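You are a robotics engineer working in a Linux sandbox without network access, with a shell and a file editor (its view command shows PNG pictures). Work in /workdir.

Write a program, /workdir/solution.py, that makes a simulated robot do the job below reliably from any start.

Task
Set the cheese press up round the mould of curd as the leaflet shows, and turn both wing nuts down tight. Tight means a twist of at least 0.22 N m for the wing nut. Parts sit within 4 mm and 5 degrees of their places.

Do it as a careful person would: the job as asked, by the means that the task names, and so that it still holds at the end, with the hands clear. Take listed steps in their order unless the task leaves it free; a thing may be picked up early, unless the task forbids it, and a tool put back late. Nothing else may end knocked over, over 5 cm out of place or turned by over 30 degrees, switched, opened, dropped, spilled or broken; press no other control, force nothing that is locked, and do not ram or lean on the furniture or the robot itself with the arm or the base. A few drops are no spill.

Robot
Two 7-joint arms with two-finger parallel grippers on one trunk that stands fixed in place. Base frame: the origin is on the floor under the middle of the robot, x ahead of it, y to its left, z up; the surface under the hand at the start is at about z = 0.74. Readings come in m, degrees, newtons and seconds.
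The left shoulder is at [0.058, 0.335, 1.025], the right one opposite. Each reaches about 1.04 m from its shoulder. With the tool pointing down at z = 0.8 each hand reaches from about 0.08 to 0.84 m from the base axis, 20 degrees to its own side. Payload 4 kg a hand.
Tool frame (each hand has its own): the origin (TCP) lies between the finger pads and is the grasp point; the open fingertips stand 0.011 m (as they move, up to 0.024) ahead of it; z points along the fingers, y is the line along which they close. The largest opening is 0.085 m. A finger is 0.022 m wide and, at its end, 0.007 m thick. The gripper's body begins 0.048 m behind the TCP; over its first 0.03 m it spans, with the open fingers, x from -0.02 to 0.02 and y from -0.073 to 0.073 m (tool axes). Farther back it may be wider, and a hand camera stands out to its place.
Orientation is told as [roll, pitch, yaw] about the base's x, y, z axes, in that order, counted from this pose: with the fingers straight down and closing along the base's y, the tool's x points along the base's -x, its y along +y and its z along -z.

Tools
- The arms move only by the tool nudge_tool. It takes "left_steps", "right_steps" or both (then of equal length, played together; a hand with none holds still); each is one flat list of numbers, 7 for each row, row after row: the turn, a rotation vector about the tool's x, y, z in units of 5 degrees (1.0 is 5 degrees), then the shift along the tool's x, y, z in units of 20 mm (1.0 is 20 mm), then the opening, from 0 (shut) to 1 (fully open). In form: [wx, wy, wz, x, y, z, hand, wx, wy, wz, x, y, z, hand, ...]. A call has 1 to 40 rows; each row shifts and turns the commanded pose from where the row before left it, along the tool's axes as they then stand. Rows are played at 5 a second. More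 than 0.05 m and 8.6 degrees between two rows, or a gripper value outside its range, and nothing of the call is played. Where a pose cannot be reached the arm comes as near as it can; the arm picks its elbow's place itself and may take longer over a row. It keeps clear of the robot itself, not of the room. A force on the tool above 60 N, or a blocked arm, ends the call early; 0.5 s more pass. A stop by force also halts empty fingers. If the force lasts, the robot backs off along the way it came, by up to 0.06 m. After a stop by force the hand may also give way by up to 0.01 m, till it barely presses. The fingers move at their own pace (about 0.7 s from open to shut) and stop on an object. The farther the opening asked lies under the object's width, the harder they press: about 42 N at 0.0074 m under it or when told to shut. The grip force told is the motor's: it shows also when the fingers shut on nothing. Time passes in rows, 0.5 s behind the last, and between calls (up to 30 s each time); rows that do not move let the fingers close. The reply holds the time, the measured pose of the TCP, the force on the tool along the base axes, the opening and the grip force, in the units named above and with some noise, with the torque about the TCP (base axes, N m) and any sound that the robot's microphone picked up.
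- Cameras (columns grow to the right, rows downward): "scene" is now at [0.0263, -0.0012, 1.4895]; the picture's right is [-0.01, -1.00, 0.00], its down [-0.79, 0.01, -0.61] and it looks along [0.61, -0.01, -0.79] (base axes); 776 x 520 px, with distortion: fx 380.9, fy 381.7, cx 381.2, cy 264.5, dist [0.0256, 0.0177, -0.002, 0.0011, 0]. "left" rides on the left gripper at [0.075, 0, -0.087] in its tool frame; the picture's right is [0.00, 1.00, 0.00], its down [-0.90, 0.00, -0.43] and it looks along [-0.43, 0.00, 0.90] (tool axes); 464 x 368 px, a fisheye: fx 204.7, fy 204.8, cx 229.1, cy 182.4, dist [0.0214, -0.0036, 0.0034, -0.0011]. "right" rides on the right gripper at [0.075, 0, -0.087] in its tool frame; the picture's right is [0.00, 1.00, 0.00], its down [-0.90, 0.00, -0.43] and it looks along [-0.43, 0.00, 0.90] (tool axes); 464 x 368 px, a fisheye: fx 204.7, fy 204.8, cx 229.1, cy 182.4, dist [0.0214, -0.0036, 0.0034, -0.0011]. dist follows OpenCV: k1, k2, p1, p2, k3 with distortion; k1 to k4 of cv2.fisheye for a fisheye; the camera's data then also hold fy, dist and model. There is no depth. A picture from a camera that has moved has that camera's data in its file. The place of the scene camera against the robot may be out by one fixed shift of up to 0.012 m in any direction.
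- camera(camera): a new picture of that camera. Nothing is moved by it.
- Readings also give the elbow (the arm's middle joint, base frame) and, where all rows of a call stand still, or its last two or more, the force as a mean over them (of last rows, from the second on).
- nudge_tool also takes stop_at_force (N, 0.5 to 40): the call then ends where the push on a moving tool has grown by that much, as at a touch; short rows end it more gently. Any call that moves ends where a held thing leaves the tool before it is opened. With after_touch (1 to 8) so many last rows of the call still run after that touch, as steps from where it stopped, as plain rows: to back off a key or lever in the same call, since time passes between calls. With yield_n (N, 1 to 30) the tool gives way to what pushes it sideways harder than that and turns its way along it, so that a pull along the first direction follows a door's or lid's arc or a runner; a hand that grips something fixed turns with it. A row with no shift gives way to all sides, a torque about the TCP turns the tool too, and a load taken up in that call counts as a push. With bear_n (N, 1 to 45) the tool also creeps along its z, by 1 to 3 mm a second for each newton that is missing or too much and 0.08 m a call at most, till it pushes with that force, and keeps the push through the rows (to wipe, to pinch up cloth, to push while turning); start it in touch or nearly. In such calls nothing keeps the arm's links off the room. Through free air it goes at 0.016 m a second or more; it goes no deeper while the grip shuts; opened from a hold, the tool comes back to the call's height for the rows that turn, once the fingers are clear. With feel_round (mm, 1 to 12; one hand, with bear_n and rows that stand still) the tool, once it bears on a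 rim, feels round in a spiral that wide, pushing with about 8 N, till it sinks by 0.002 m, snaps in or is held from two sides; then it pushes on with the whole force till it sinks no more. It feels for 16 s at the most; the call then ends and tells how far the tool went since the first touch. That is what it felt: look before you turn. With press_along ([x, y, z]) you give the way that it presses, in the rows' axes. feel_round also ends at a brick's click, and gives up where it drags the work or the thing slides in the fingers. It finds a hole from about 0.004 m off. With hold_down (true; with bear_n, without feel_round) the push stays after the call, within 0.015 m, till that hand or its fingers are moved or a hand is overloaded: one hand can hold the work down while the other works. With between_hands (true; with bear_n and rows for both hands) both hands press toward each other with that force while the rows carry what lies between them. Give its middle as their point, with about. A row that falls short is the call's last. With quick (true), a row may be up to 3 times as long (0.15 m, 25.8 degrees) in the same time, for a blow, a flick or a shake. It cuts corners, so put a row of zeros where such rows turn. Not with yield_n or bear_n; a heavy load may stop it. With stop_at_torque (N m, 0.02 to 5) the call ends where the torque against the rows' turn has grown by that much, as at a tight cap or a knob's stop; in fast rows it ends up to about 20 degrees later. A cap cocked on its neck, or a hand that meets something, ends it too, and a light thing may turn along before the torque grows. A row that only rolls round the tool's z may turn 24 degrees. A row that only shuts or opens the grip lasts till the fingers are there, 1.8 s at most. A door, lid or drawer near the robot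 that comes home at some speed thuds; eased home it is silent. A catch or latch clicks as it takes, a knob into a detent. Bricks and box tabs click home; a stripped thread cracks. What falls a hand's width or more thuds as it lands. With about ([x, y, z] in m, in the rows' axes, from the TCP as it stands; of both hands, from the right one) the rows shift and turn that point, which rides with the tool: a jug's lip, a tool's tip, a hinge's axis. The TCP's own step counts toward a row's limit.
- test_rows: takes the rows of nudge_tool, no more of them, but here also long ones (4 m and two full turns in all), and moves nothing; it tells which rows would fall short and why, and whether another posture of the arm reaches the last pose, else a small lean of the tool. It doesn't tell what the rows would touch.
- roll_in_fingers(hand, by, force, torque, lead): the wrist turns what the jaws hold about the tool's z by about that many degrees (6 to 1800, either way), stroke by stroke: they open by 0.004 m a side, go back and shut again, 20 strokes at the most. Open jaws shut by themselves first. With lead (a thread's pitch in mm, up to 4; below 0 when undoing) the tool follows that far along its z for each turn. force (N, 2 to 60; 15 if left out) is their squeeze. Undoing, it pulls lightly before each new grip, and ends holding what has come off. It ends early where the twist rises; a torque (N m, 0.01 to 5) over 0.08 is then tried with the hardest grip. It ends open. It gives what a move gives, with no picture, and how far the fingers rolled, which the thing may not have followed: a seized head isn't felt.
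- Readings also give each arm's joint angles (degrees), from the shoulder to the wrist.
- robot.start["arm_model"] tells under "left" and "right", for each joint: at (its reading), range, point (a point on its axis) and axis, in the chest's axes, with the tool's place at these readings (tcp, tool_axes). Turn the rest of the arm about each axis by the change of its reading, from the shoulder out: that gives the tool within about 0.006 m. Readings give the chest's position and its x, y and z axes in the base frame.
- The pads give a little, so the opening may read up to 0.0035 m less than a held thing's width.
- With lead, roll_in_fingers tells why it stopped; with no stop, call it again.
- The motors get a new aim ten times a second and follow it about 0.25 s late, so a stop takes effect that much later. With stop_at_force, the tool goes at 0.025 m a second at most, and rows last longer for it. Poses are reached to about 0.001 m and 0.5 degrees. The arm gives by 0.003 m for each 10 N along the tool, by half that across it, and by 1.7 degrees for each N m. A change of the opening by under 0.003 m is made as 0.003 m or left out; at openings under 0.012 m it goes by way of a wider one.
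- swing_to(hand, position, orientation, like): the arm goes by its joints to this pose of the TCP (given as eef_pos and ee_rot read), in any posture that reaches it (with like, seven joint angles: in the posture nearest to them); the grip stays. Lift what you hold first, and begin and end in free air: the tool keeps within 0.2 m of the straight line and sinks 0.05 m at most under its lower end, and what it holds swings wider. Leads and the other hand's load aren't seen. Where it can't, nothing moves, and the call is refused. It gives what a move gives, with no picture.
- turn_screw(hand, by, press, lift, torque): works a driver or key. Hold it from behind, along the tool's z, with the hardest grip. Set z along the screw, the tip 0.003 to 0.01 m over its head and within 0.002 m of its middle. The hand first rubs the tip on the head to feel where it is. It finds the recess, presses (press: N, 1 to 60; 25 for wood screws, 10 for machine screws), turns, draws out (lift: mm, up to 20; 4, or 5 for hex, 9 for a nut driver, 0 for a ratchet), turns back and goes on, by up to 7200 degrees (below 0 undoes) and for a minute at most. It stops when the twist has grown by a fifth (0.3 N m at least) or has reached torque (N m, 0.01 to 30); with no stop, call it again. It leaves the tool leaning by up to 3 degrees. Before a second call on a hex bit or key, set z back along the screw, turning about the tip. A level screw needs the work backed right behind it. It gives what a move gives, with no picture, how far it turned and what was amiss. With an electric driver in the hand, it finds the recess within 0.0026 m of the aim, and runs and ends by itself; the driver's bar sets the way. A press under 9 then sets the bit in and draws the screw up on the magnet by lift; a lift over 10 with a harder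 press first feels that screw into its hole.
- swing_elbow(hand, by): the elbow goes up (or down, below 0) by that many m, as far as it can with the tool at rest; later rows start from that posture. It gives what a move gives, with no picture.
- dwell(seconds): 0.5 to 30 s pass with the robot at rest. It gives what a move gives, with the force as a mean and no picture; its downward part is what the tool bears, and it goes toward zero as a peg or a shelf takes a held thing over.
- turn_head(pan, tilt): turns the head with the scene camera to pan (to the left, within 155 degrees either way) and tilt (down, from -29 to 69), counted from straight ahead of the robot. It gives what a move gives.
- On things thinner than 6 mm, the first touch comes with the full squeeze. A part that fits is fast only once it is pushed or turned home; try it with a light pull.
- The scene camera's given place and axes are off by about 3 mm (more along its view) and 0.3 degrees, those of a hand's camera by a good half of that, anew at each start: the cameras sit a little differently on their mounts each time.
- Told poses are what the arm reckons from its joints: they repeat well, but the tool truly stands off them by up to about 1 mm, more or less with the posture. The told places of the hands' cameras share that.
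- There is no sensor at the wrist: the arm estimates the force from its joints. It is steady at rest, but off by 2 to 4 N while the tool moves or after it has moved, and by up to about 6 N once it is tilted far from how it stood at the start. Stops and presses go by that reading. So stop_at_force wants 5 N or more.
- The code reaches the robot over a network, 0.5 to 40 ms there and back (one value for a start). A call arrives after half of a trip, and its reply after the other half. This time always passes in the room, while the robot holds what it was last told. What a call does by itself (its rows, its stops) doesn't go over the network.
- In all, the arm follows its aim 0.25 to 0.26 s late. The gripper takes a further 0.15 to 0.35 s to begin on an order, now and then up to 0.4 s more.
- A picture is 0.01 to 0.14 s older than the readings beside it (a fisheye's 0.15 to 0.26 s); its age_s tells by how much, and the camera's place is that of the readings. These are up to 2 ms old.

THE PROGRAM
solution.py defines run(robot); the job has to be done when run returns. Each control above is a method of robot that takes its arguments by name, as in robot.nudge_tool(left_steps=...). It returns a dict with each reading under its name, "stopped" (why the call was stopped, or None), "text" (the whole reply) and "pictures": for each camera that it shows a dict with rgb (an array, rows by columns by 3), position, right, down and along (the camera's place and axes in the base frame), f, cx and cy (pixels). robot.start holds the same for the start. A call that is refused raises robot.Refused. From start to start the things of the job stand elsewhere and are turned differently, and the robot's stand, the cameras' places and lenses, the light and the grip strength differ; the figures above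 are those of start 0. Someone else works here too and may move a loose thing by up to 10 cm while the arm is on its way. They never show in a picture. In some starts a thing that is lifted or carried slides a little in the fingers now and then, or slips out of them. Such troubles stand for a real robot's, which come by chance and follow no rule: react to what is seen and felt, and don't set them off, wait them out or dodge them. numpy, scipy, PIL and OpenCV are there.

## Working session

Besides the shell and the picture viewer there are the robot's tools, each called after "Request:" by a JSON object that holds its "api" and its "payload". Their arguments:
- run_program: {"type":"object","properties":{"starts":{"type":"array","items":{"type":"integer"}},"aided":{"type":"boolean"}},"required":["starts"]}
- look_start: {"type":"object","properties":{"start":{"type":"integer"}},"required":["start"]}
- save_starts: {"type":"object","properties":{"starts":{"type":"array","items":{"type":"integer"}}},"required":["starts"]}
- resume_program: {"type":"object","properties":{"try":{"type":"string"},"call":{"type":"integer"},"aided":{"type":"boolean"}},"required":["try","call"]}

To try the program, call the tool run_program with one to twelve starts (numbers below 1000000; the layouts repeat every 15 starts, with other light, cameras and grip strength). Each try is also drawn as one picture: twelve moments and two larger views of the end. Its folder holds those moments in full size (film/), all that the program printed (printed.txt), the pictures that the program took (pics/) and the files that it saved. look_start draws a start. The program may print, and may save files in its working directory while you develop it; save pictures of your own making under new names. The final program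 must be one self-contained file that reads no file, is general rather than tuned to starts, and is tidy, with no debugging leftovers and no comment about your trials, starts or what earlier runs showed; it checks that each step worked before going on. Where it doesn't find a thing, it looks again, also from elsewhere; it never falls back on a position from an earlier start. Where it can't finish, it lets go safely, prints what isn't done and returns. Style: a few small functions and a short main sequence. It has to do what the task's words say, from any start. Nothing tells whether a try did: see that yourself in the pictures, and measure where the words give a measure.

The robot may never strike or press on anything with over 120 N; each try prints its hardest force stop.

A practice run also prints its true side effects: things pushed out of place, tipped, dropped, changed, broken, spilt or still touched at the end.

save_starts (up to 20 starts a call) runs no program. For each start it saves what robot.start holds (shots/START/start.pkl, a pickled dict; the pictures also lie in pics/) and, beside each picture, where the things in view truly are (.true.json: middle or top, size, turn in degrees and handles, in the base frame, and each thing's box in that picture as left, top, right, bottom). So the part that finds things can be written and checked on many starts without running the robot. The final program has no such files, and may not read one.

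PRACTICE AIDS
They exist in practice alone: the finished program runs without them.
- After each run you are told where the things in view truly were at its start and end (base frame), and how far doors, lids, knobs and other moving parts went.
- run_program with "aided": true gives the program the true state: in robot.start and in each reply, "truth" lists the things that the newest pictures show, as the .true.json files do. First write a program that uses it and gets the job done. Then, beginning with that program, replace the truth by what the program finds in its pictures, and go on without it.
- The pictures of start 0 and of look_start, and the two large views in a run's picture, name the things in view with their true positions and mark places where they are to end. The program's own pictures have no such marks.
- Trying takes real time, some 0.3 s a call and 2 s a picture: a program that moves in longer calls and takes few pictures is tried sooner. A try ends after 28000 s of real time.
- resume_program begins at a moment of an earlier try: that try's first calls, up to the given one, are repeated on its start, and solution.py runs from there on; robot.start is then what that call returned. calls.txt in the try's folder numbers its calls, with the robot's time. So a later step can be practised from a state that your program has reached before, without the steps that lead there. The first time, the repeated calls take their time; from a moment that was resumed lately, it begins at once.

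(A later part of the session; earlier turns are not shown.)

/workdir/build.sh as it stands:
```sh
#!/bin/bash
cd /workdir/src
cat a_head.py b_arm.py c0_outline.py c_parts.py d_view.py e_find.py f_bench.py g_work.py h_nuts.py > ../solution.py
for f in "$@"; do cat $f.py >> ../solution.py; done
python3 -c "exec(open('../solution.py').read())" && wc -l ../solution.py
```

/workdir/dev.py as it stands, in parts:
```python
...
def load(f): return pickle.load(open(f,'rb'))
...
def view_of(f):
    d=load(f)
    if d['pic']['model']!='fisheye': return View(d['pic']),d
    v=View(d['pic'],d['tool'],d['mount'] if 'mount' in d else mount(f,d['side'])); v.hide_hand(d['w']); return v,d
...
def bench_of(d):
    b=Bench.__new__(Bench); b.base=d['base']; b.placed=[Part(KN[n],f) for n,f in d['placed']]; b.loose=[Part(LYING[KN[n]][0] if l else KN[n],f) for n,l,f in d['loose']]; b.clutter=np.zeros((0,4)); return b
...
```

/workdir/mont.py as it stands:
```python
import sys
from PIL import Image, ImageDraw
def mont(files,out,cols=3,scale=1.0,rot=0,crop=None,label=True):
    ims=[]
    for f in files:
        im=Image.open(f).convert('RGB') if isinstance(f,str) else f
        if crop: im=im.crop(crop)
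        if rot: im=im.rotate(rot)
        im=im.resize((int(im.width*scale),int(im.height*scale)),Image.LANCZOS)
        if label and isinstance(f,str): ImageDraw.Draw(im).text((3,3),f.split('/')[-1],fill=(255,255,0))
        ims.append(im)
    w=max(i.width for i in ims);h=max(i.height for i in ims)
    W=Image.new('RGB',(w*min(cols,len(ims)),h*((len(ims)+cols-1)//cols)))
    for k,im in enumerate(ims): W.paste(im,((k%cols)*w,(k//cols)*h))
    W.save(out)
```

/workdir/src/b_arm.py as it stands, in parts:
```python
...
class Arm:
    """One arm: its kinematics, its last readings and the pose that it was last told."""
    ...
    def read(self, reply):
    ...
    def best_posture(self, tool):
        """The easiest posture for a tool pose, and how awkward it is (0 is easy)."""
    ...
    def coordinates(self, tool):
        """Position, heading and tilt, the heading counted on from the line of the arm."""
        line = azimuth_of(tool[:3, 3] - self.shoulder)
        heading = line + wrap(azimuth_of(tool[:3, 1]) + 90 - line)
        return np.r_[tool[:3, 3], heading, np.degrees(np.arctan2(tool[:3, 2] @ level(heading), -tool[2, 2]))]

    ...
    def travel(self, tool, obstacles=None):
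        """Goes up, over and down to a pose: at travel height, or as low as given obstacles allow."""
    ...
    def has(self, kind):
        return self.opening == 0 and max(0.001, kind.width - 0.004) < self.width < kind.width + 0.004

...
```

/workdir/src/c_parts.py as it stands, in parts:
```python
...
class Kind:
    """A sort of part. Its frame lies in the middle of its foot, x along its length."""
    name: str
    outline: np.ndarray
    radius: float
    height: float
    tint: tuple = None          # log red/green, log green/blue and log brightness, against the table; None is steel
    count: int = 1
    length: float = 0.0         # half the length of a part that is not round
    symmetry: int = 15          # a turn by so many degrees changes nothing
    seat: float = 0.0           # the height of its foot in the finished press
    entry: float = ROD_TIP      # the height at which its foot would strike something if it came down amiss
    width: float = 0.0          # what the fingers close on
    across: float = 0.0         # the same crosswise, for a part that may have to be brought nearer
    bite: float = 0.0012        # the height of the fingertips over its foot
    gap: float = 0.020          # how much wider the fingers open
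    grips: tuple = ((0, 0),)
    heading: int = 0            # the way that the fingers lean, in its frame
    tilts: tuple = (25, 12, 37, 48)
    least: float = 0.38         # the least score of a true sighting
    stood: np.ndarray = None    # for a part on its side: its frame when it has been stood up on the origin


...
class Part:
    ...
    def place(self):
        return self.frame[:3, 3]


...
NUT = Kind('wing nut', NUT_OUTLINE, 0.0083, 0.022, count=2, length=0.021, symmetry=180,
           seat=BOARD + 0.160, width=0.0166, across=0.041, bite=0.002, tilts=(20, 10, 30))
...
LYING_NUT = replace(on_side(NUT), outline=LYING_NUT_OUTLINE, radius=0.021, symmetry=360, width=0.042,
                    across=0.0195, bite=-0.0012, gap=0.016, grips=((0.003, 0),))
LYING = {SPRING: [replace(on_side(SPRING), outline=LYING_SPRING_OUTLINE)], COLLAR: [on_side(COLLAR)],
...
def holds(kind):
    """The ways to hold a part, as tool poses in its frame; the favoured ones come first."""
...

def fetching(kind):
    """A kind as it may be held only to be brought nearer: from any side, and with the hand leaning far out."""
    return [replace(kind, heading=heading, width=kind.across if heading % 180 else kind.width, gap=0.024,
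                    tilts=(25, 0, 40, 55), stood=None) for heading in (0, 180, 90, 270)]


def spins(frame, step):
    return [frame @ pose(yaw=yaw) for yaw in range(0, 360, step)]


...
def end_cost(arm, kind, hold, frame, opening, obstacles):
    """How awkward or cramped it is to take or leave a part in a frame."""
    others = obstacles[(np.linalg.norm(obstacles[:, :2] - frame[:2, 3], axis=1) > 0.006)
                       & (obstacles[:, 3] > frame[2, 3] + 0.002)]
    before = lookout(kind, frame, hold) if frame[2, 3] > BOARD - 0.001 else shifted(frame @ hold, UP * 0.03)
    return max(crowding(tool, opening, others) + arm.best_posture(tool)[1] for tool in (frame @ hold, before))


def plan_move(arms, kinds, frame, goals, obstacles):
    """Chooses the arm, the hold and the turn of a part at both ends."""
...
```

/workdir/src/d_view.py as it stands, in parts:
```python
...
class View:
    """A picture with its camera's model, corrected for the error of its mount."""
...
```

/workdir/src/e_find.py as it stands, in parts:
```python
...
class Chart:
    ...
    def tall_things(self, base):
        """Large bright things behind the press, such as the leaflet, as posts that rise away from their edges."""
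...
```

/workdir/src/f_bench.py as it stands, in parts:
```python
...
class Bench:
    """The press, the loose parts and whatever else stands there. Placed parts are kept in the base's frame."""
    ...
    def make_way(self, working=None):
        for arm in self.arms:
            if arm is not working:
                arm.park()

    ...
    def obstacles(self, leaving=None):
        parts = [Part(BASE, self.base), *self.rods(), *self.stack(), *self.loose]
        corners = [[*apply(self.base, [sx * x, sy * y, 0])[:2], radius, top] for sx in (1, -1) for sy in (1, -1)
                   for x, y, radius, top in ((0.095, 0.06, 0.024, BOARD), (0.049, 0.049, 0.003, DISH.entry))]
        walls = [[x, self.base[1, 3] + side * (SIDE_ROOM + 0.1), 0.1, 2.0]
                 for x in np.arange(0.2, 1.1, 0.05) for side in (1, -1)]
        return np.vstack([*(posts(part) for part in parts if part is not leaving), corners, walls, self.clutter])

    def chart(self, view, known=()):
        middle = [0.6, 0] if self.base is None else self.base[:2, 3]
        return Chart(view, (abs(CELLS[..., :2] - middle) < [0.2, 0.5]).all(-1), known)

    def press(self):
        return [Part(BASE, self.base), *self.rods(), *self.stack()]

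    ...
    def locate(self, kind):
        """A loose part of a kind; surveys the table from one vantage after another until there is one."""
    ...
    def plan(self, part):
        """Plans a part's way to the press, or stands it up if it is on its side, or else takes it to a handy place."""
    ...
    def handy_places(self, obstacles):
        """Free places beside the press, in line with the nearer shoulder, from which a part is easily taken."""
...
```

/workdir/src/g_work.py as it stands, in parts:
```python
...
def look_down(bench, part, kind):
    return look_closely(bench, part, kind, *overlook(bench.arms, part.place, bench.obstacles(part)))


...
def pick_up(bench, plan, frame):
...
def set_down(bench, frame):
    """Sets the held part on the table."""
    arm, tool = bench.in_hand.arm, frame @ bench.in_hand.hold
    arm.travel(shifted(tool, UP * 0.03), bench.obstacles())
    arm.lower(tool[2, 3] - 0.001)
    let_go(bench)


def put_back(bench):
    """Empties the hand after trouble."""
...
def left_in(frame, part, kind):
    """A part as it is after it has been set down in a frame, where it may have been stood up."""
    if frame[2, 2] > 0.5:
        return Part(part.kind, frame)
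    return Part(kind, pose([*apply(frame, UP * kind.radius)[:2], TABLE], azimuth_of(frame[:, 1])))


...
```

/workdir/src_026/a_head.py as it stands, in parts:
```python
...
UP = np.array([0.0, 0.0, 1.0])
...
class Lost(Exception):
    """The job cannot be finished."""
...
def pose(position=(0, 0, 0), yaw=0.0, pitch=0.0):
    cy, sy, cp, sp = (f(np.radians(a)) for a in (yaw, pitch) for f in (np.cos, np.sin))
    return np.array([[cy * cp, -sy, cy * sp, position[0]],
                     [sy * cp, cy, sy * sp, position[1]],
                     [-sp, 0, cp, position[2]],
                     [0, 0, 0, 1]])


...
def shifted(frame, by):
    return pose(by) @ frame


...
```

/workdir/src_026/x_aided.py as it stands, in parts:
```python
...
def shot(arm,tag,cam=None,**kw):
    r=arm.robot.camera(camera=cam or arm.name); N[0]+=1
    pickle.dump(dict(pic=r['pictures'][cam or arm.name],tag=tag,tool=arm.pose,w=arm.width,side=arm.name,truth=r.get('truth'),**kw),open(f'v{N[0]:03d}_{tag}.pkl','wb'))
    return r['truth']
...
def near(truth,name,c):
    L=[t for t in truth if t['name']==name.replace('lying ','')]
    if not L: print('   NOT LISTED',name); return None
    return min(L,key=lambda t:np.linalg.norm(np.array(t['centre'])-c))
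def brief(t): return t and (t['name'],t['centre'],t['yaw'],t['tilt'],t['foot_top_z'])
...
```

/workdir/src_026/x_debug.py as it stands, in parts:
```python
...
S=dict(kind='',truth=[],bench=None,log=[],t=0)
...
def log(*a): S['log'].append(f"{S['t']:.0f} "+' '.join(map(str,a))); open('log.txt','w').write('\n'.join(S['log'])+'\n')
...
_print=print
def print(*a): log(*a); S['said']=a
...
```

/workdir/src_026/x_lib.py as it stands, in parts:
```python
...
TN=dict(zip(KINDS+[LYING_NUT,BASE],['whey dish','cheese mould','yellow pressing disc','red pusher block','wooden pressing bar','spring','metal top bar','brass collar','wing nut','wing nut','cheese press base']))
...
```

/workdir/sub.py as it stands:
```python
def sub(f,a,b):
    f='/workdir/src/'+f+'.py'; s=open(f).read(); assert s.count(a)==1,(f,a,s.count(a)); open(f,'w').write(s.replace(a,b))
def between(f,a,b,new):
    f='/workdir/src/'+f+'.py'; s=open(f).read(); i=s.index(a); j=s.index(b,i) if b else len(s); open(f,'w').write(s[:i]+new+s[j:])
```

```bash
cd /workdir; python - <<'E'
import glob,json
from PIL import Image, ImageDraw
fs=sorted(glob.glob('runs/029_start108/pics/*_right.png'))[-11:]
W=Image.new('RGB',(464*4,368*3))
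for k,f in enumerate(fs):
    im=Image.open(f); d=json.load(open(f[:-3]+'json')); ImageDraw.Draw(im).text((2,2),f.split('/')[-1]+' '+str([round(x,3) for x in d['position']]),fill=(255,255,0)); W.paste(im,(464*(k%4),368*(k//4)))
W.resize((1400,833)).save('pics/a.png')
E
for s in 108 110; do echo == $s; awk '/PLACED brass collar/{n++} n>=2' runs/030_start$s/log.txt | awk '/ turn /{exit} 1' | grep -E "find|plan|Trying|STOP|SOUND|pick_up" | cut -c1-150; done
```

```text
== 108
612    v43 find wing nut lying 0.79 [ 0.839 -0.041] err [0.7 0.9 0.3] truetilt 90
612 plan wing nut right cost 11 from [ 0.83 -0.05] h 41 tilt 40 to [ 0.7  -0.31] h -89 tilt 40
625    lower pick_up short 0.4 F [-0.2  1.4  0.8] w 0.0432 xy [834.9 -48.6]
630 STOP stopped in row 1 (right hand): the held thing left the tool; [0.8351, -0.0495, 0.7684]
634 Trying again: the fingers missed the wing nut.
639    v44 find wing nut lying 0.89 [ 0.846 -0.046] err [1.  0.8 0.3] truetilt 90R
639 plan wing nut right cost 11 from [ 0.84 -0.05] h 41 tilt 40 to [ 0.7  -0.31] h -89 tilt 40
653    lower pick_up short 0.6 F [-1.3 -0.2  0.4] w 0.0432 xy [842.4 -53.7]
662 Trying again: the fingers missed the wing nut.
667    v45 find wing nut lying 0.91 [ 0.851 -0.052] err [1.4 0.2 0.3] truetilt 90R
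667 plan wing nut right cost 11 from [ 0.85 -0.06] h 41 tilt 40 to [ 0.7  -0.31] h -89 tilt 40
681    lower pick_up short -0.4 F [-0.2  0.9  0. ] w 0.0432 xy [847.1 -59.7]
690 Trying again: the fingers missed the wing nut.
696    v46 find wing nut lying 0.89 [ 0.856 -0.059] err [0.2 0.4 0.3] truetilt 90R
696 plan wing nut right cost 10 from [ 0.85 -0.07] h 44 tilt 40 to [ 0.7  -0.31] h -89 tilt 40
709    lower pick_up short -0.5 F [-0.1 -0.3  0. ] w 0.0432 xy [851.4 -66.9]
755    v47 find wing nut lying 0.73 [ 0.692 -0.316] err [-0.3  1.9  0.3] truetilt 90R
755 plan wing nut right cost 5 from [ 0.68 -0.32] h -174 tilt -30 to [ 0.69 -0.3 ] h -90 tilt 60
780    lower pick_up short 0.8 F [0.2 2.  1. ] w 0.0582 xy [ 683.7 -317. ]
803 plan wing nut right cost 0 from [ 0.69 -0.32] h -0 tilt 10 to [0.61 0.09] h -0 tilt 10
816    v48 find wing nut  0.84 [ 0.698 -0.316] err [1.4 0.4 0. ] truetilt 0 yaw 0.1
816 plan wing nut right cost 0 from [ 0.69 -0.31] h -24 tilt 20 to [0.61 0.08] h 90 tilt 20
825    v49 find wing nut  0.75 [ 0.699 -0.316] err [1.9 0.4 0. ] truetilt 0 yaw 2.7
831    lower pick_up short -0.3 F [-0.1  2.4  2.1] w 0.0371 xy [ 694.1 -313.7]
874    v53 find wing nut lying 0.86 [0.623 0.416] err [0.1 0.4 0.3] truetilt 90
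874 plan wing nut left cost 0 from [0.63 0.42] h 7 tilt -0 to [0.57 0.25] h -9 tilt -0
892    lower pick_up short -0.9 F [ 0.2 -1.6  2.5] w 0.0666 xy [626.6 416.9]
916    v54 find wing nut lying 0.71 [0.572 0.251] err [ 2.  -2.6  0.3] truetilt 90R
916 plan wing nut left cost 4 from [0.58 0.25] h -1 tilt -30 to [0.56 0.24] h 60 tilt 60
934    lower pick_up short -0.4 F [-0.2 -1.1  2.9] w 0.0582 xy [580.1 251.4]
939 STOP stopped in row 3 (left hand): the held thing left the tool;  [0.5805, 0.2512, 0.7937]
939 Trying again: the left arm was stopped in row 3 (left hand): the held thing left the tool; the commanded pose is now the measured one.
953    v55 find wing nut lying 0.79 [0.575 0.249] err [-0.1 -0.8  0.3] truetilt 123
953 plan wing nut left cost 4 from [0.58 0.25] h -8 tilt -30 to [0.57 0.24] h 60 tilt 60
970    lower pick_up short -0.7 F [ 0.9 -1.5  2.4] w 0.0582 xy [583.1 247.7]
998 plan wing nut left cost 1 from [0.57 0.25] h -30 tilt 20 to [ 0.61 -0.08] h -105 tilt 20
1012    v56 find wing nut  0.77 [0.566 0.24 ] err [ 0.8 -0.   0. ] truetilt 0 yaw -0.0
1012 plan wing nut left cost 1 from [0.56 0.24] h -33 tilt 20 to [ 0.61 -0.08] h -105 tilt 20
1021    v57 find wing nut  0.80 [0.566 0.24 ] err [0.7 0.3 0. ] truetilt 0 yaw -0.3
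1027    lower pick_up short 0.3 F [ 1.3 -3.2  3. ] w 0.0365 xy [562.1 242.3]
== 110
680    v47 find wing nut lying 0.81 [0.847 0.021] err [1.5 0.9 0.3] truetilt 90
680 plan wing nut left cost 45 from [0.84 0.03] h -71 tilt 55 to [0.57 0.18] h 75 tilt 55
699    lower pick_up short 5.3 F [-1.7 -0.6  2.4] w 0.0432 xy [839.1  33.2]
699 Trying again: something is in the way beside the wing nut.
711    v48 find wing nut lying 0.79 [0.847 0.021] err [1.7 1.2 0.3] truetilt 90
711 plan wing nut left cost 30 from [0.84 0.03] h -70 tilt 40 to [0.7  0.21] h -102 tilt 40
727    lower pick_up short -0.0 F [-3.3 -0.8  2.1] w 0.0432 xy [840.9  28.8]
736 Trying again: the fingers missed the wing nut.
743    v49 find wing nut lying 0.69 [0.842 0.018] err [0.  0.9 0.3] truetilt 90R
743 plan wing nut left cost 21 from [0.84 0.02] h -65 tilt 40 to [0.7  0.21] h -102 tilt 40
758    lower pick_up short -0.0 F [-0.8 -0.3  2.6] w 0.0435 xy [835.8  23.6]
767 Trying again: the fingers missed the wing nut.
774    v50 find wing nut lying 0.62 [0.836 0.016] err [-0.3  0.7  0.3] truetilt 90R
774 plan wing nut left cost 28 from [0.83 0.02] h -58 tilt 40 to [0.7  0.21] h -102 tilt 40
789    lower pick_up short 0.5 F [-1.6  0.7  2.1] w 0.0432 xy [828.5  20.9]
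799 Trying again: the fingers missed the wing nut.
805    v51 find wing nut lying 0.73 [0.83  0.012] err [1.9 0.9 0.3] truetilt 90R
805 plan wing nut left cost 42 from [0.82 0.02] h -57 tilt 40 to [0.7  0.21] h -102 tilt 40
820    lower pick_up short 5.7 F [-0.8  0.1  5.7] w 0.0432 xy [824.7  17.7]
820 Trying again: something is in the way beside the wing nut.
830    v52 find wing nut lying 0.72 [0.83  0.012] err [1.9 0.7 0.3] truetilt 90R
830 plan wing nut left cost 42 from [0.82 0.02] h -57 tilt 40 to [0.7  0.21] h -102 tilt 40
845    lower pick_up short 5.9 F [0.  2.2 5.8] w 0.0429 xy [824.2  18.5]
845 Trying again: something is in the way beside the wing nut.
856    v53 find wing nut lying 0.72 [0.83  0.012] err [1.9 0.8 0.3] truetilt 90R
856 plan wing nut left cost 42 from [0.82 0.02] h -57 tilt 40 to [0.7  0.21] h -102 tilt 40
872    lower pick_up short 5.5 F [1.6 2.9 6.4] w 0.0435 xy [824.1  18.6]
872 Trying again: something is in the way beside the wing nut.
882    v54 find wing nut lying 0.73 [0.83  0.012] err [1.5 0.8 0.3] truetilt 90R
882 plan wing nut left cost 43 from [0.82 0.02] h -56 tilt 40 to [0.7  0.21] h -102 tilt 40
899    lower pick_up short 5.6 F [-0.7 -1.5  8.1] w 0.0435 xy [823.2  18.4]
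899 Trying again: something is in the way beside the wing nut.
910    v55 find wing nut lying 0.74 [0.83  0.012] err [1.6 0.9 0.3] truetilt 90R
910 plan wing nut left cost 43 from [0.82 0.02] h -57 tilt 40 to [0.7  0.21] h -102 tilt 40
925    lower pick_up short 3.4 F [ 0.2 -0.1  4.1] w 0.0435 xy [824.1  17.2]
925 Trying again: something is in the way beside the wing nut.
935    v56 find wing nut lying 0.75 [0.83  0.012] err [1.6 0.9 0.3] truetilt 90R
935 plan wing nut left cost 42 from [0.82 0.02] h -57 tilt 40 to [0.7  0.21] h -102 tilt 40
949    lower pick_up short 2.0 F [-0.2  0.2  2.6] w 0.0432 xy [823.   18.6]
989    v57 find wing nut lying 0.63 [0.694 0.204] err [0.6 3.  0.3] truetilt 90R
989 plan wing nut left cost 4 from [0.69 0.21] h -188 tilt -30 to [0.69 0.19] h 60 tilt 60
1013    lower pick_up short -0.8 F [-1.3  0.5  1.5] w 0.0588 xy [685.2 205.2]
1050 plan wing nut left cost 0 from [0.69 0.21] h -30 tilt 20 to [0.71 0.04] h -75 tilt 20
1064    v58 find wing nut  0.78 [0.693 0.206] err [0.8 0.7 0. ] truetilt 0 yaw -0.8
1064 plan wing nut left cost 0 from [0.69 0.21] h -47 tilt 20 to [0.71 0.04] h -75 tilt 20
1073    v59 find wing nut  0.74 [0.693 0.205] err [1.3 0.  0. ] truetilt 0 yaw -0.9
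1080    lower pick_up short 0.1 F [-1.8  0.   0.2] w 0.0363 xy [690.7 208.8]
1119    v63 find wing nut lying 0.61 [ 0.646 -0.378] err [0.5 1.2 0.3] truetilt 90
1119 plan wing nut right cost 0 from [ 0.65 -0.38] h -20 tilt -0 to [ 0.57 -0.3 ] h 4 tilt -0
1134    lower pick_up short 0.5 F [0.7 1.7 0.3] w 0.066 xy [ 648.6 -378.5]
1140 STOP stopped in row 3 (right hand): the held thing left the tool; [0.6483, -0.3787, 0.8019]
1140 Trying again: the right arm was stopped in row 3 (right hand): the held thing left the tool; the commanded pose is now the measured one.
1151    v64 find wing nut lying 0.83 [ 0.655 -0.38 ] err [-0.8  0.8  0.3] truetilt 90R
1151 plan wing nut right cost 0 from [ 0.66 -0.38] h 16 tilt -0 to [ 0.57 -0.3 ] h 4 tilt -0
1170    lower pick_up short 0.6 F [ 1.8 -0.2 -0.8] w 0.066 xy [ 657.8 -379.3]
1196    v65 find wing nut lying 0.68 [ 0.571 -0.3  ] err [ 0.5 -0.4  0.3] truetilt 90R
1196 plan wing nut right cost 4 from [ 0.58 -0.3 ] h 1 tilt -30 to [ 0.57 -0.28] h -90 tilt 60
1213    lower pick_up short -0.6 F [2.8 0.3 1. ] w 0.0585 xy [ 579.3 -300.4]
1240 plan wing nut right cost 1 from [ 0.57 -0.3 ] h -0 tilt 10 to [ 0.71 -0.14] h -44 tilt 10
1252    v66 find wing nut  0.70 [ 0.568 -0.303] err [-1. -1.  0.] truetilt 0 yaw -0.7
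1252 plan wing nut right cost 1 from [ 0.57 -0.3 ] h 22 tilt 10 to [ 0.71 -0.14] h -44 tilt 10
1262    v67 find wing nut  0.69 [ 0.568 -0.304] err [-1.2 -1.7  0. ] truetilt 0 yaw -2.5
1268    lower pick_up short 0.2 F [1.6 0.3 2.1] w 0.0363 xy [ 566.7 -304.6]
```

View /workdir/pics/a.png

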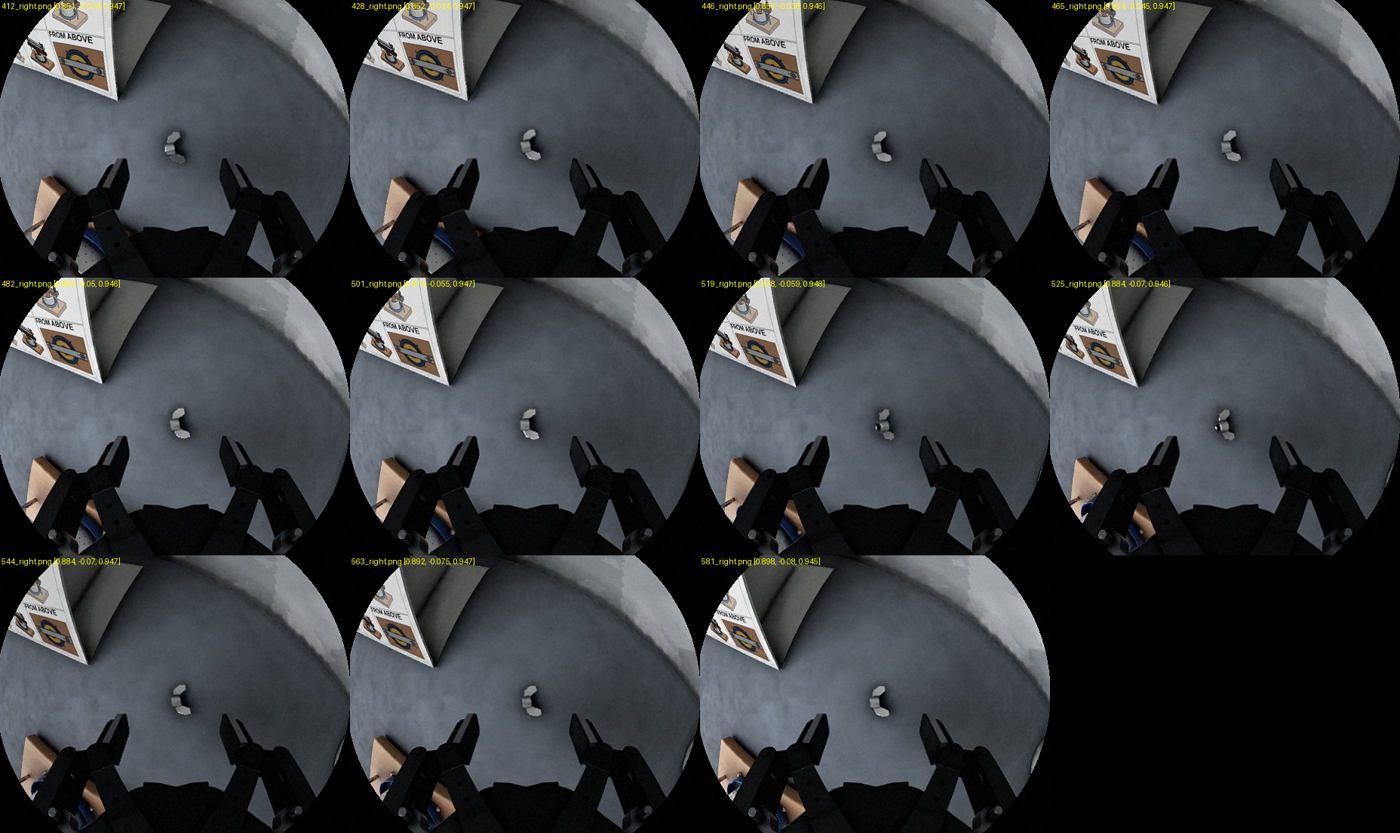

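```bash
cd /workdir && cat > ed7.py <<'E'
from sub import *
sub('b_arm',"return self.opening == 0 and max(0.001, kind.width - 0.004) < self.width < kind.width + 0.004",
            "return self.opening == 0 and self.width > 0.001 and abs(self.width - kind.width) < kind.leeway")
sub('c_parts',"""    bite: float = 0.0012 ""","""    leeway: float = 0.004       # by how much a good grip may differ from the width
    bite: float = 0.0012 """)
sub('c_parts',"across=0.0195,","across=0.016,")
between('c_parts',"def fetching(","def spins(",'''def fetching(kind):
    """A kind as it may be held only to be brought nearer: from any side, and with the hand leaning far out."""
    lengthwise = replace(kind, gap=0.024, tilts=(25, 0, 40, 55), stood=None)
    crosswise = replace(lengthwise, width=kind.across, leeway=0.008, bite=0.003, grips=((0, 0),))
    return [replace(way, heading=heading) for way, heading in zip([lengthwise, crosswise] * 2, (0, 90, 180, 270))]


''')
E
python ed7.py && cat > src/x_test.py <<'E'

def force(bench,part,kind,tilt):
    seen=look_down(bench,part,kind)
    if not seen or seen.kind is kind: raise Lost('not seen')
    st=[t for t in S['truth'] if t['name']=='wing nut']; t0=min(st,key=lambda t:np.linalg.norm(t['centre']-seen.place))
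    O=bench.obstacles(seen); plan=plan_move(bench.arms,[replace(k,tilts=(tilt,)) for k in fetching(seen.kind)[1::2]],seen.frame,spins(seen.frame,15),O)
    if plan.cost>100: log('RESULT no plan',tilt); return seen
    a=plan.arm; bench.make_way(a); a.travel(shifted(plan.source@plan.hold,UP*0.06))
    try: pick_up(bench,plan,plan.source)
    except Trouble as e: log('RESULT',tilt,e,W[0],brief(t0)); put_back(bench); return seen
    w=a.width; bench.loose.remove(seen); set_down(bench,plan.goal)
    p=left_in(plan.goal,seen,kind); bench.loose.append(p)
    t=near(shot(a,'up'),TN[kind],p.place); log('RESULT',tilt,round(plan.cost),W[0],w,brief(t0)[3:],np.round(p.place,3),brief(t)[1:])
    return p
W=[0]; _grip=Arm.grip
def grip(self,o):
    _grip(self,o)
    if o==0: W[0]=self.width
Arm.grip=grip
def run(robot):
    bench=Bench(robot); S['bench']=bench; S['kind']='nut'
    bench.locate(NUT)
    for nut in [p for p in bench.loose if p.kind.name==NUT.name]:
      try:
        for tilt in (40,55,25,40,0): nut=force(bench,nut,NUT,tilt)
      except (Lost,Trouble) as t: log('RESULT',t); put_back(bench)
    _print('t',S['t'])
E
./build.sh x_lib x_debug x_test
cat > tcand.py <<'E'
exec(open('dev.py').read())
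import sys
for run,f in ((108,'v043'),(110,'v047')):
    d=load(glob.glob(f'runs/030_start{run}/{f}*')[0]); W=bench_of(d)
    class R: start=pickle.load(open(f'shots/{run%15}/start.pkl','rb'))
    W.arms=[Arm(R,'left'),Arm(R,'right')]
    sc=View(R.start['pictures']['scene']); fs=sorted(glob.glob(f'runs/015_start{run%15+15}/v*.pkl')); W.clutter=W.chart(view_of(fs[0])[0],W.press()).tall_things(W.base)
    p=max([q for q in W.loose if q.kind.name=='wing nut'],key=lambda q:q.place[0]); O=W.obstacles(p); print(run,p.place,len(W.clutter)); out=[]
    for a in W.arms:
      for k in [p.kind]+fetching(p.kind):
        for h,l in holds(k):
            t=p.frame@h; c=end_cost(a,k,h,p.frame,k.width+k.gap,O); po=a.best_posture(t)[1]
            if c<120:
                G=[f@k.stood for f in spins(pose(p.place),15)] if k.stood is not None else W.handy_places(O)
                put=min(end_cost(a,k,h,g,k.width+.008,O) for g in G); co=a.coordinates(t)
                out.append((round(c+l+put),a.name,'stand' if k.stood is not None else k.heading,f'h {co[3]:.0f} tilt {co[4]:.0f} take {c:.0f} posture {po:.0f} put {put:.0f}'))
    for o in sorted(out,key=lambda o:o[0])[:9]: print('  ',*o)
E
python tcand.py
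```

```text
1450 ../solution.py
108 [ 0.8399 -0.0417  0.74  ] 884
   11 right 90 h 40 tilt 25 take 2 posture 1 put 0
   11 right 90 h 40 tilt 40 take 0 posture 0 put 1
   12 left 0 h -50 tilt 40 take 0 posture 0 put 11
   20 right 90 h 40 tilt 55 take 3 posture 3 put 7
   23 left 0 h -50 tilt 55 take 10 posture 0 put 11
   33598 left stand h -50 tilt 40 take 0 posture 0 put 33596
110 [0.843  0.0183 0.74  ] 452
   26 right 180 h 19 tilt 25 take 24 posture 9 put 1
   73 left 90 h -71 tilt 55 take 60 posture 1 put 2
   83 left 90 h -71 tilt 40 take 73 posture 69 put 1
   382 right stand h 19 tilt 25 take 24 posture 9 put 355
```

Request:
{"api": "run_program", "payload": {"starts": [3,0], "aided": true}}

```text
start 3: the program ran to its end; ended at 179 s after 94 calls; force stops 0; side effects: none; picture: runs/031_start3/film.png
truly, at the start (base frame, m): whey dish middle [0.684, 0.205, 0.75], turned -100.0 degrees; cheese mould middle [0.691, -0.277, 0.77], turned 119.0 degrees; yellow pressing disc middle [0.521, 0.328, 0.755], turned 79.0 degrees; red pusher block middle [0.811, -0.303, 0.758], turned -19.0 degrees; wooden pressing bar middle [0.416, 0.238, 0.749], turned -103.0 degrees; metal top bar middle [0.438, -0.277, 0.745], turned 79.0 degrees; spring middle [0.54, 0.245, 0.756], turned -116.0 degrees; brass collar middle [0.705, 0.354, 0.744], turned -4.0 degrees; spring middle [0.41, 0.002, 0.756], turned 118.0 degrees; brass collar middle [0.547, -0.179, 0.744], turned 79.0 degrees; wing nut middle [0.623, 0.416, 0.748], turned 96.0 degrees; wing nut middle [0.838, -0.042, 0.748], turned 41.0 degrees; cheese press base middle [0.61, 0.0, 0.838], turned -90.0 degrees
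truly, at the end (base frame, m): whey dish middle [0.684, 0.205, 0.75], turned -100.0 degrees; cheese mould middle [0.691, -0.277, 0.77], turned 119.0 degrees; yellow pressing disc middle [0.521, 0.328, 0.755], turned 79.0 degrees; red pusher block middle [0.811, -0.303, 0.758], turned -19.0 degrees; wooden pressing bar middle [0.416, 0.238, 0.749], turned -103.0 degrees; metal top bar middle [0.438, -0.277, 0.745], turned 79.0 degrees; spring middle [0.54, 0.245, 0.756], turned -116.0 degrees; brass collar middle [0.705, 0.354, 0.744], turned -4.0 degrees; spring middle [0.41, 0.002, 0.756], turned 118.0 degrees; brass collar middle [0.547, -0.179, 0.744], turned 79.0 degrees; wing nut middle [0.644, 0.425, 0.748], turned 117.0 degrees; wing nut middle [0.824, -0.03, 0.751], turned 93.0 degrees; cheese press base middle [0.61, 0.0, 0.838], turned -90.0 degrees; leaflet middle [0.923, 0.279, 0.873], turned -83.0 degrees
t 179.4

start 0: the program ran to its end; ended at 405 s after 241 calls; force stops 0; side effects: none; picture: runs/031_start0/film.png
truly, at the start (base frame, m): whey dish middle [0.64, 0.205, 0.75], turned 88.0 degrees; cheese mould middle [0.749, -0.221, 0.77], turned -160.0 degrees; yellow pressing disc middle [0.461, 0.346, 0.755], turned -84.0 degrees; red pusher block middle [0.783, -0.086, 0.758], turned 134.0 degrees; wooden pressing bar middle [0.432, 0.169, 0.749], turned -89.0 degrees; metal top bar middle [0.478, -0.106, 0.745], turned -92.0 degrees; spring middle [0.747, 0.24, 0.756], turned 60.0 degrees; brass collar middle [0.636, 0.324, 0.744], turned -44.0 degrees; spring middle [0.768, -0.433, 0.756], turned 33.0 degrees; brass collar middle [0.544, -0.189, 0.744], turned -26.0 degrees; wing nut middle [0.733, 0.324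, 0.748], turned -125.0 degrees; wing nut middle [0.586, -0.413, 0.748], turned 43.0 degrees; cheese press base middle [0.61, 0.0, 0.838], turned -90.0 degrees
truly, at the end (base frame, m): whey dish middle [0.64, 0.205, 0.75], turned 88.0 degrees; cheese mould middle [0.749, -0.221, 0.77], turned -160.0 degrees; yellow pressing disc middle [0.461, 0.346, 0.755], turned -84.0 degrees; red pusher block middle [0.783, -0.086, 0.758], turned 134.0 degrees; wooden pressing bar middle [0.432, 0.169, 0.749], turned -89.0 degrees; metal top bar middle [0.478, -0.106, 0.745], turned -92.0 degrees; spring middle [0.747, 0.24, 0.756], turned 60.0 degrees; brass collar middle [0.636, 0.324, 0.744], turned -44.0 degrees; spring middle [0.768, -0.433, 0.756], turned 33.0 degrees; brass collar middle [0.544, -0.189, 0.744], turned -26.0 degrees; wing nut middle [0.719, 0.33, 0.748], turned -120.0 degrees; wing nut middle [0.601, -0.412, 0.748], turned 100.0 degrees; leaflet middle [0.901, 0.289, 0.873], turned -86.0 degrees; cheese press base middle [0.61, 0.0, 0.838], turned -90.0 degrees
t 404.8
```

```bash
cd /workdir; for s in 3 0; do echo == $s; grep -E "RESULT|STOP|SOUND" runs/031_start$s/log.txt | cut -c1-200; done
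```

```text
== 3
103 RESULT 40 10 0.012 0.012 (90, [0.74, 0.757]) [0.623 0.417 0.74 ] ([0.627, 0.411, 0.748], 81.0, 90, [0.734, 0.762])
130 STOP stopped (left hand): the held thing left the tool; the comma [0.6302, 0.3992, 0.7969]
130 RESULT the left arm was stopped on its way
175 STOP stopped (right hand): the held thing left the tool; the comm [0.8331, -0.0458, 0.809]
175 RESULT the right arm was stopped on its way
== 0
101 RESULT 40 14 0.0121 0.0121 (90, [0.74, 0.757]) [ 0.584 -0.414  0.74 ] ([0.59, -0.414, 0.748], 104.0, 90, [0.734, 0.762])
138 RESULT 55 14 0.0167 0.0167 (90, [0.734, 0.762]) [ 0.588 -0.415  0.74 ] ([0.594, -0.416, 0.748], 102.0, 90, [0.734, 0.762])
175 RESULT 25 9 0.0121 0.0121 (90, [0.734, 0.762]) [ 0.593 -0.416  0.74 ] ([0.597, -0.413, 0.748], 117.0, 90, [0.734, 0.762])
212 RESULT 40 12 0.0121 0.0121 (90, [0.734, 0.762]) [ 0.595 -0.413  0.74 ] ([0.6, -0.412, 0.748], 101.0, 90, [0.734, 0.762])
256 RESULT 0 9 0.0191 0.0191 (90, [0.734, 0.762]) [ 0.599 -0.412  0.74 ] ([0.601, -0.412, 0.748], 100.0, 90, [0.734, 0.762])
301 RESULT 40 9 0.0121 0.0121 (90, [0.74, 0.757]) [0.735 0.324 0.74 ] ([0.729, 0.325, 0.748], -125.0, 90, [0.734, 0.762])
307 RESULT no plan 55
340 RESULT 25 9 0.0121 0.0121 (90, [0.734, 0.762]) [0.729 0.325 0.74 ] ([0.724, 0.327, 0.748], -131.0, 90, [0.734, 0.762])
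373 RESULT 40 9 0.0121 0.0121 (90, [0.734, 0.762]) [0.725 0.328 0.74 ] ([0.721, 0.329, 0.748], -118.0, 90, [0.734, 0.762])
405 RESULT 0 9 0.0191 0.0191 (90, [0.734, 0.762]) [0.722 0.331 0.74 ] ([0.719, 0.33, 0.748], -120.0, 90, [0.734, 0.762])
```

```bash
cd /workdir && cat > tbase.py <<'E'
import glob,pickle,re,sys,numpy as np
for r in sys.argv[1:]:
    last=None; print('==',r)
    for f in sorted(glob.glob(f'runs/{r}/v*.pkl')):
        d=pickle.load(open(f,'rb')); B=[t for t in d['truth'] or [] if t['name']=='cheese press base']
        if B:
            c=(*B[0]['centre'][:2],B[0]['yaw'])
            if c!=last: print(f.split('/')[-1],c)
            last=c
    last={}
    for l in open(f'runs/{r}/log.txt'):
        m=re.search(r'nut \[([-\d.]+), ([-\d.]+),',l)
        if m and ('stroke' in l or 'twist' in l):
            p=np.array([float(m.group(1)),float(m.group(2))]); k=min(last,key=lambda k:abs(k-p[1]),default=None)
            if k is None or abs(k-p[1])>0.05: last[p[1]]=p; print('first',l.strip()[:130]); continue
            if abs(last[k]-p).max()>0.0015: print(l.strip()[:130]); last[k]=p
E
python tbase.py 026_start33 026_start29 030_start110; python - <<'E'
from PIL import Image
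import glob
fs=sorted(glob.glob('/workdir/runs/029_start105/film/*')); print([f.split('/')[-1] for f in fs])
E
tail -n 330 runs/029_start105/calls.txt | grep camera
```

```text
== 026_start33
v001_dish_survey.pkl (0.61, 0.0, -90.0)
v059_nut_inspect.pkl (0.608, -0.001, -91.0)
first 1039    stroke True False 219 F [-3.3 -1.9  2.1] nut [0.609, 0.087, 0.94] -96.0 hand -134
first 1186    stroke True False 219 F [-0.6 -1.4 -0.6] nut [0.607, -0.089, 0.94] -51.0 hand -86
1657    twist 0.61 w 0.0232 nut [0.605, -0.089, 0.932] -168.0 hand -29
== 026_start29
v001_dish_survey.pkl (0.66, 0.0, -90.0)
v048_nut_inspect.pkl (0.657, 0.002, -90.0)
v053_nut_inspect.pkl (0.657, 0.001, -91.0)
v055_nut_turn_nut.pkl (0.657, 0.002, -91.0)
first 863    stroke True False 219 F [0.  1.2 0.6] nut [0.658, 0.089, 0.94] 81.0 hand -132
first 1016    stroke True False 219 F [-0.9 -1.5  0.1] nut [0.656, -0.086, 0.94] -52.0 hand -87
== 030_start110
v001_dish_survey.pkl (0.71, -0.05, -90.0)
v053_nut_look_closely.pkl (0.709, -0.05, -90.0)
v054_nut_look_closely.pkl (0.709, -0.05, -89.0)
v055_nut_look_closely.pkl (0.708, -0.05, -89.0)
v056_nut_look_closely.pkl (0.707, -0.05, -89.0)
v075_nut_turn_nut.pkl (0.707, -0.05, -90.0)
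first 1326    stroke True False 219 F [-1.7 -2.3  0.2] nut [0.706, 0.038, 0.941] 79.0 hand -134
first 1484    stroke True False 219 F [ 1.5 -1.5 -0.4] nut [0.709, -0.138, 0.941] -61.0 hand -93
['00_0s.png', '01_69s.png', '02_107s.png', '03_171s.png', '04_244s.png', '05_379s.png', '06_530s.png', '07_770s.png', '08_904s.png', '09_1121s.png', '10_1315s.png', '11_1568s.png']
579 974.7 s camera
661 1108.8 s camera
721 1312.4 s camera
823 1520.1 s camera
```

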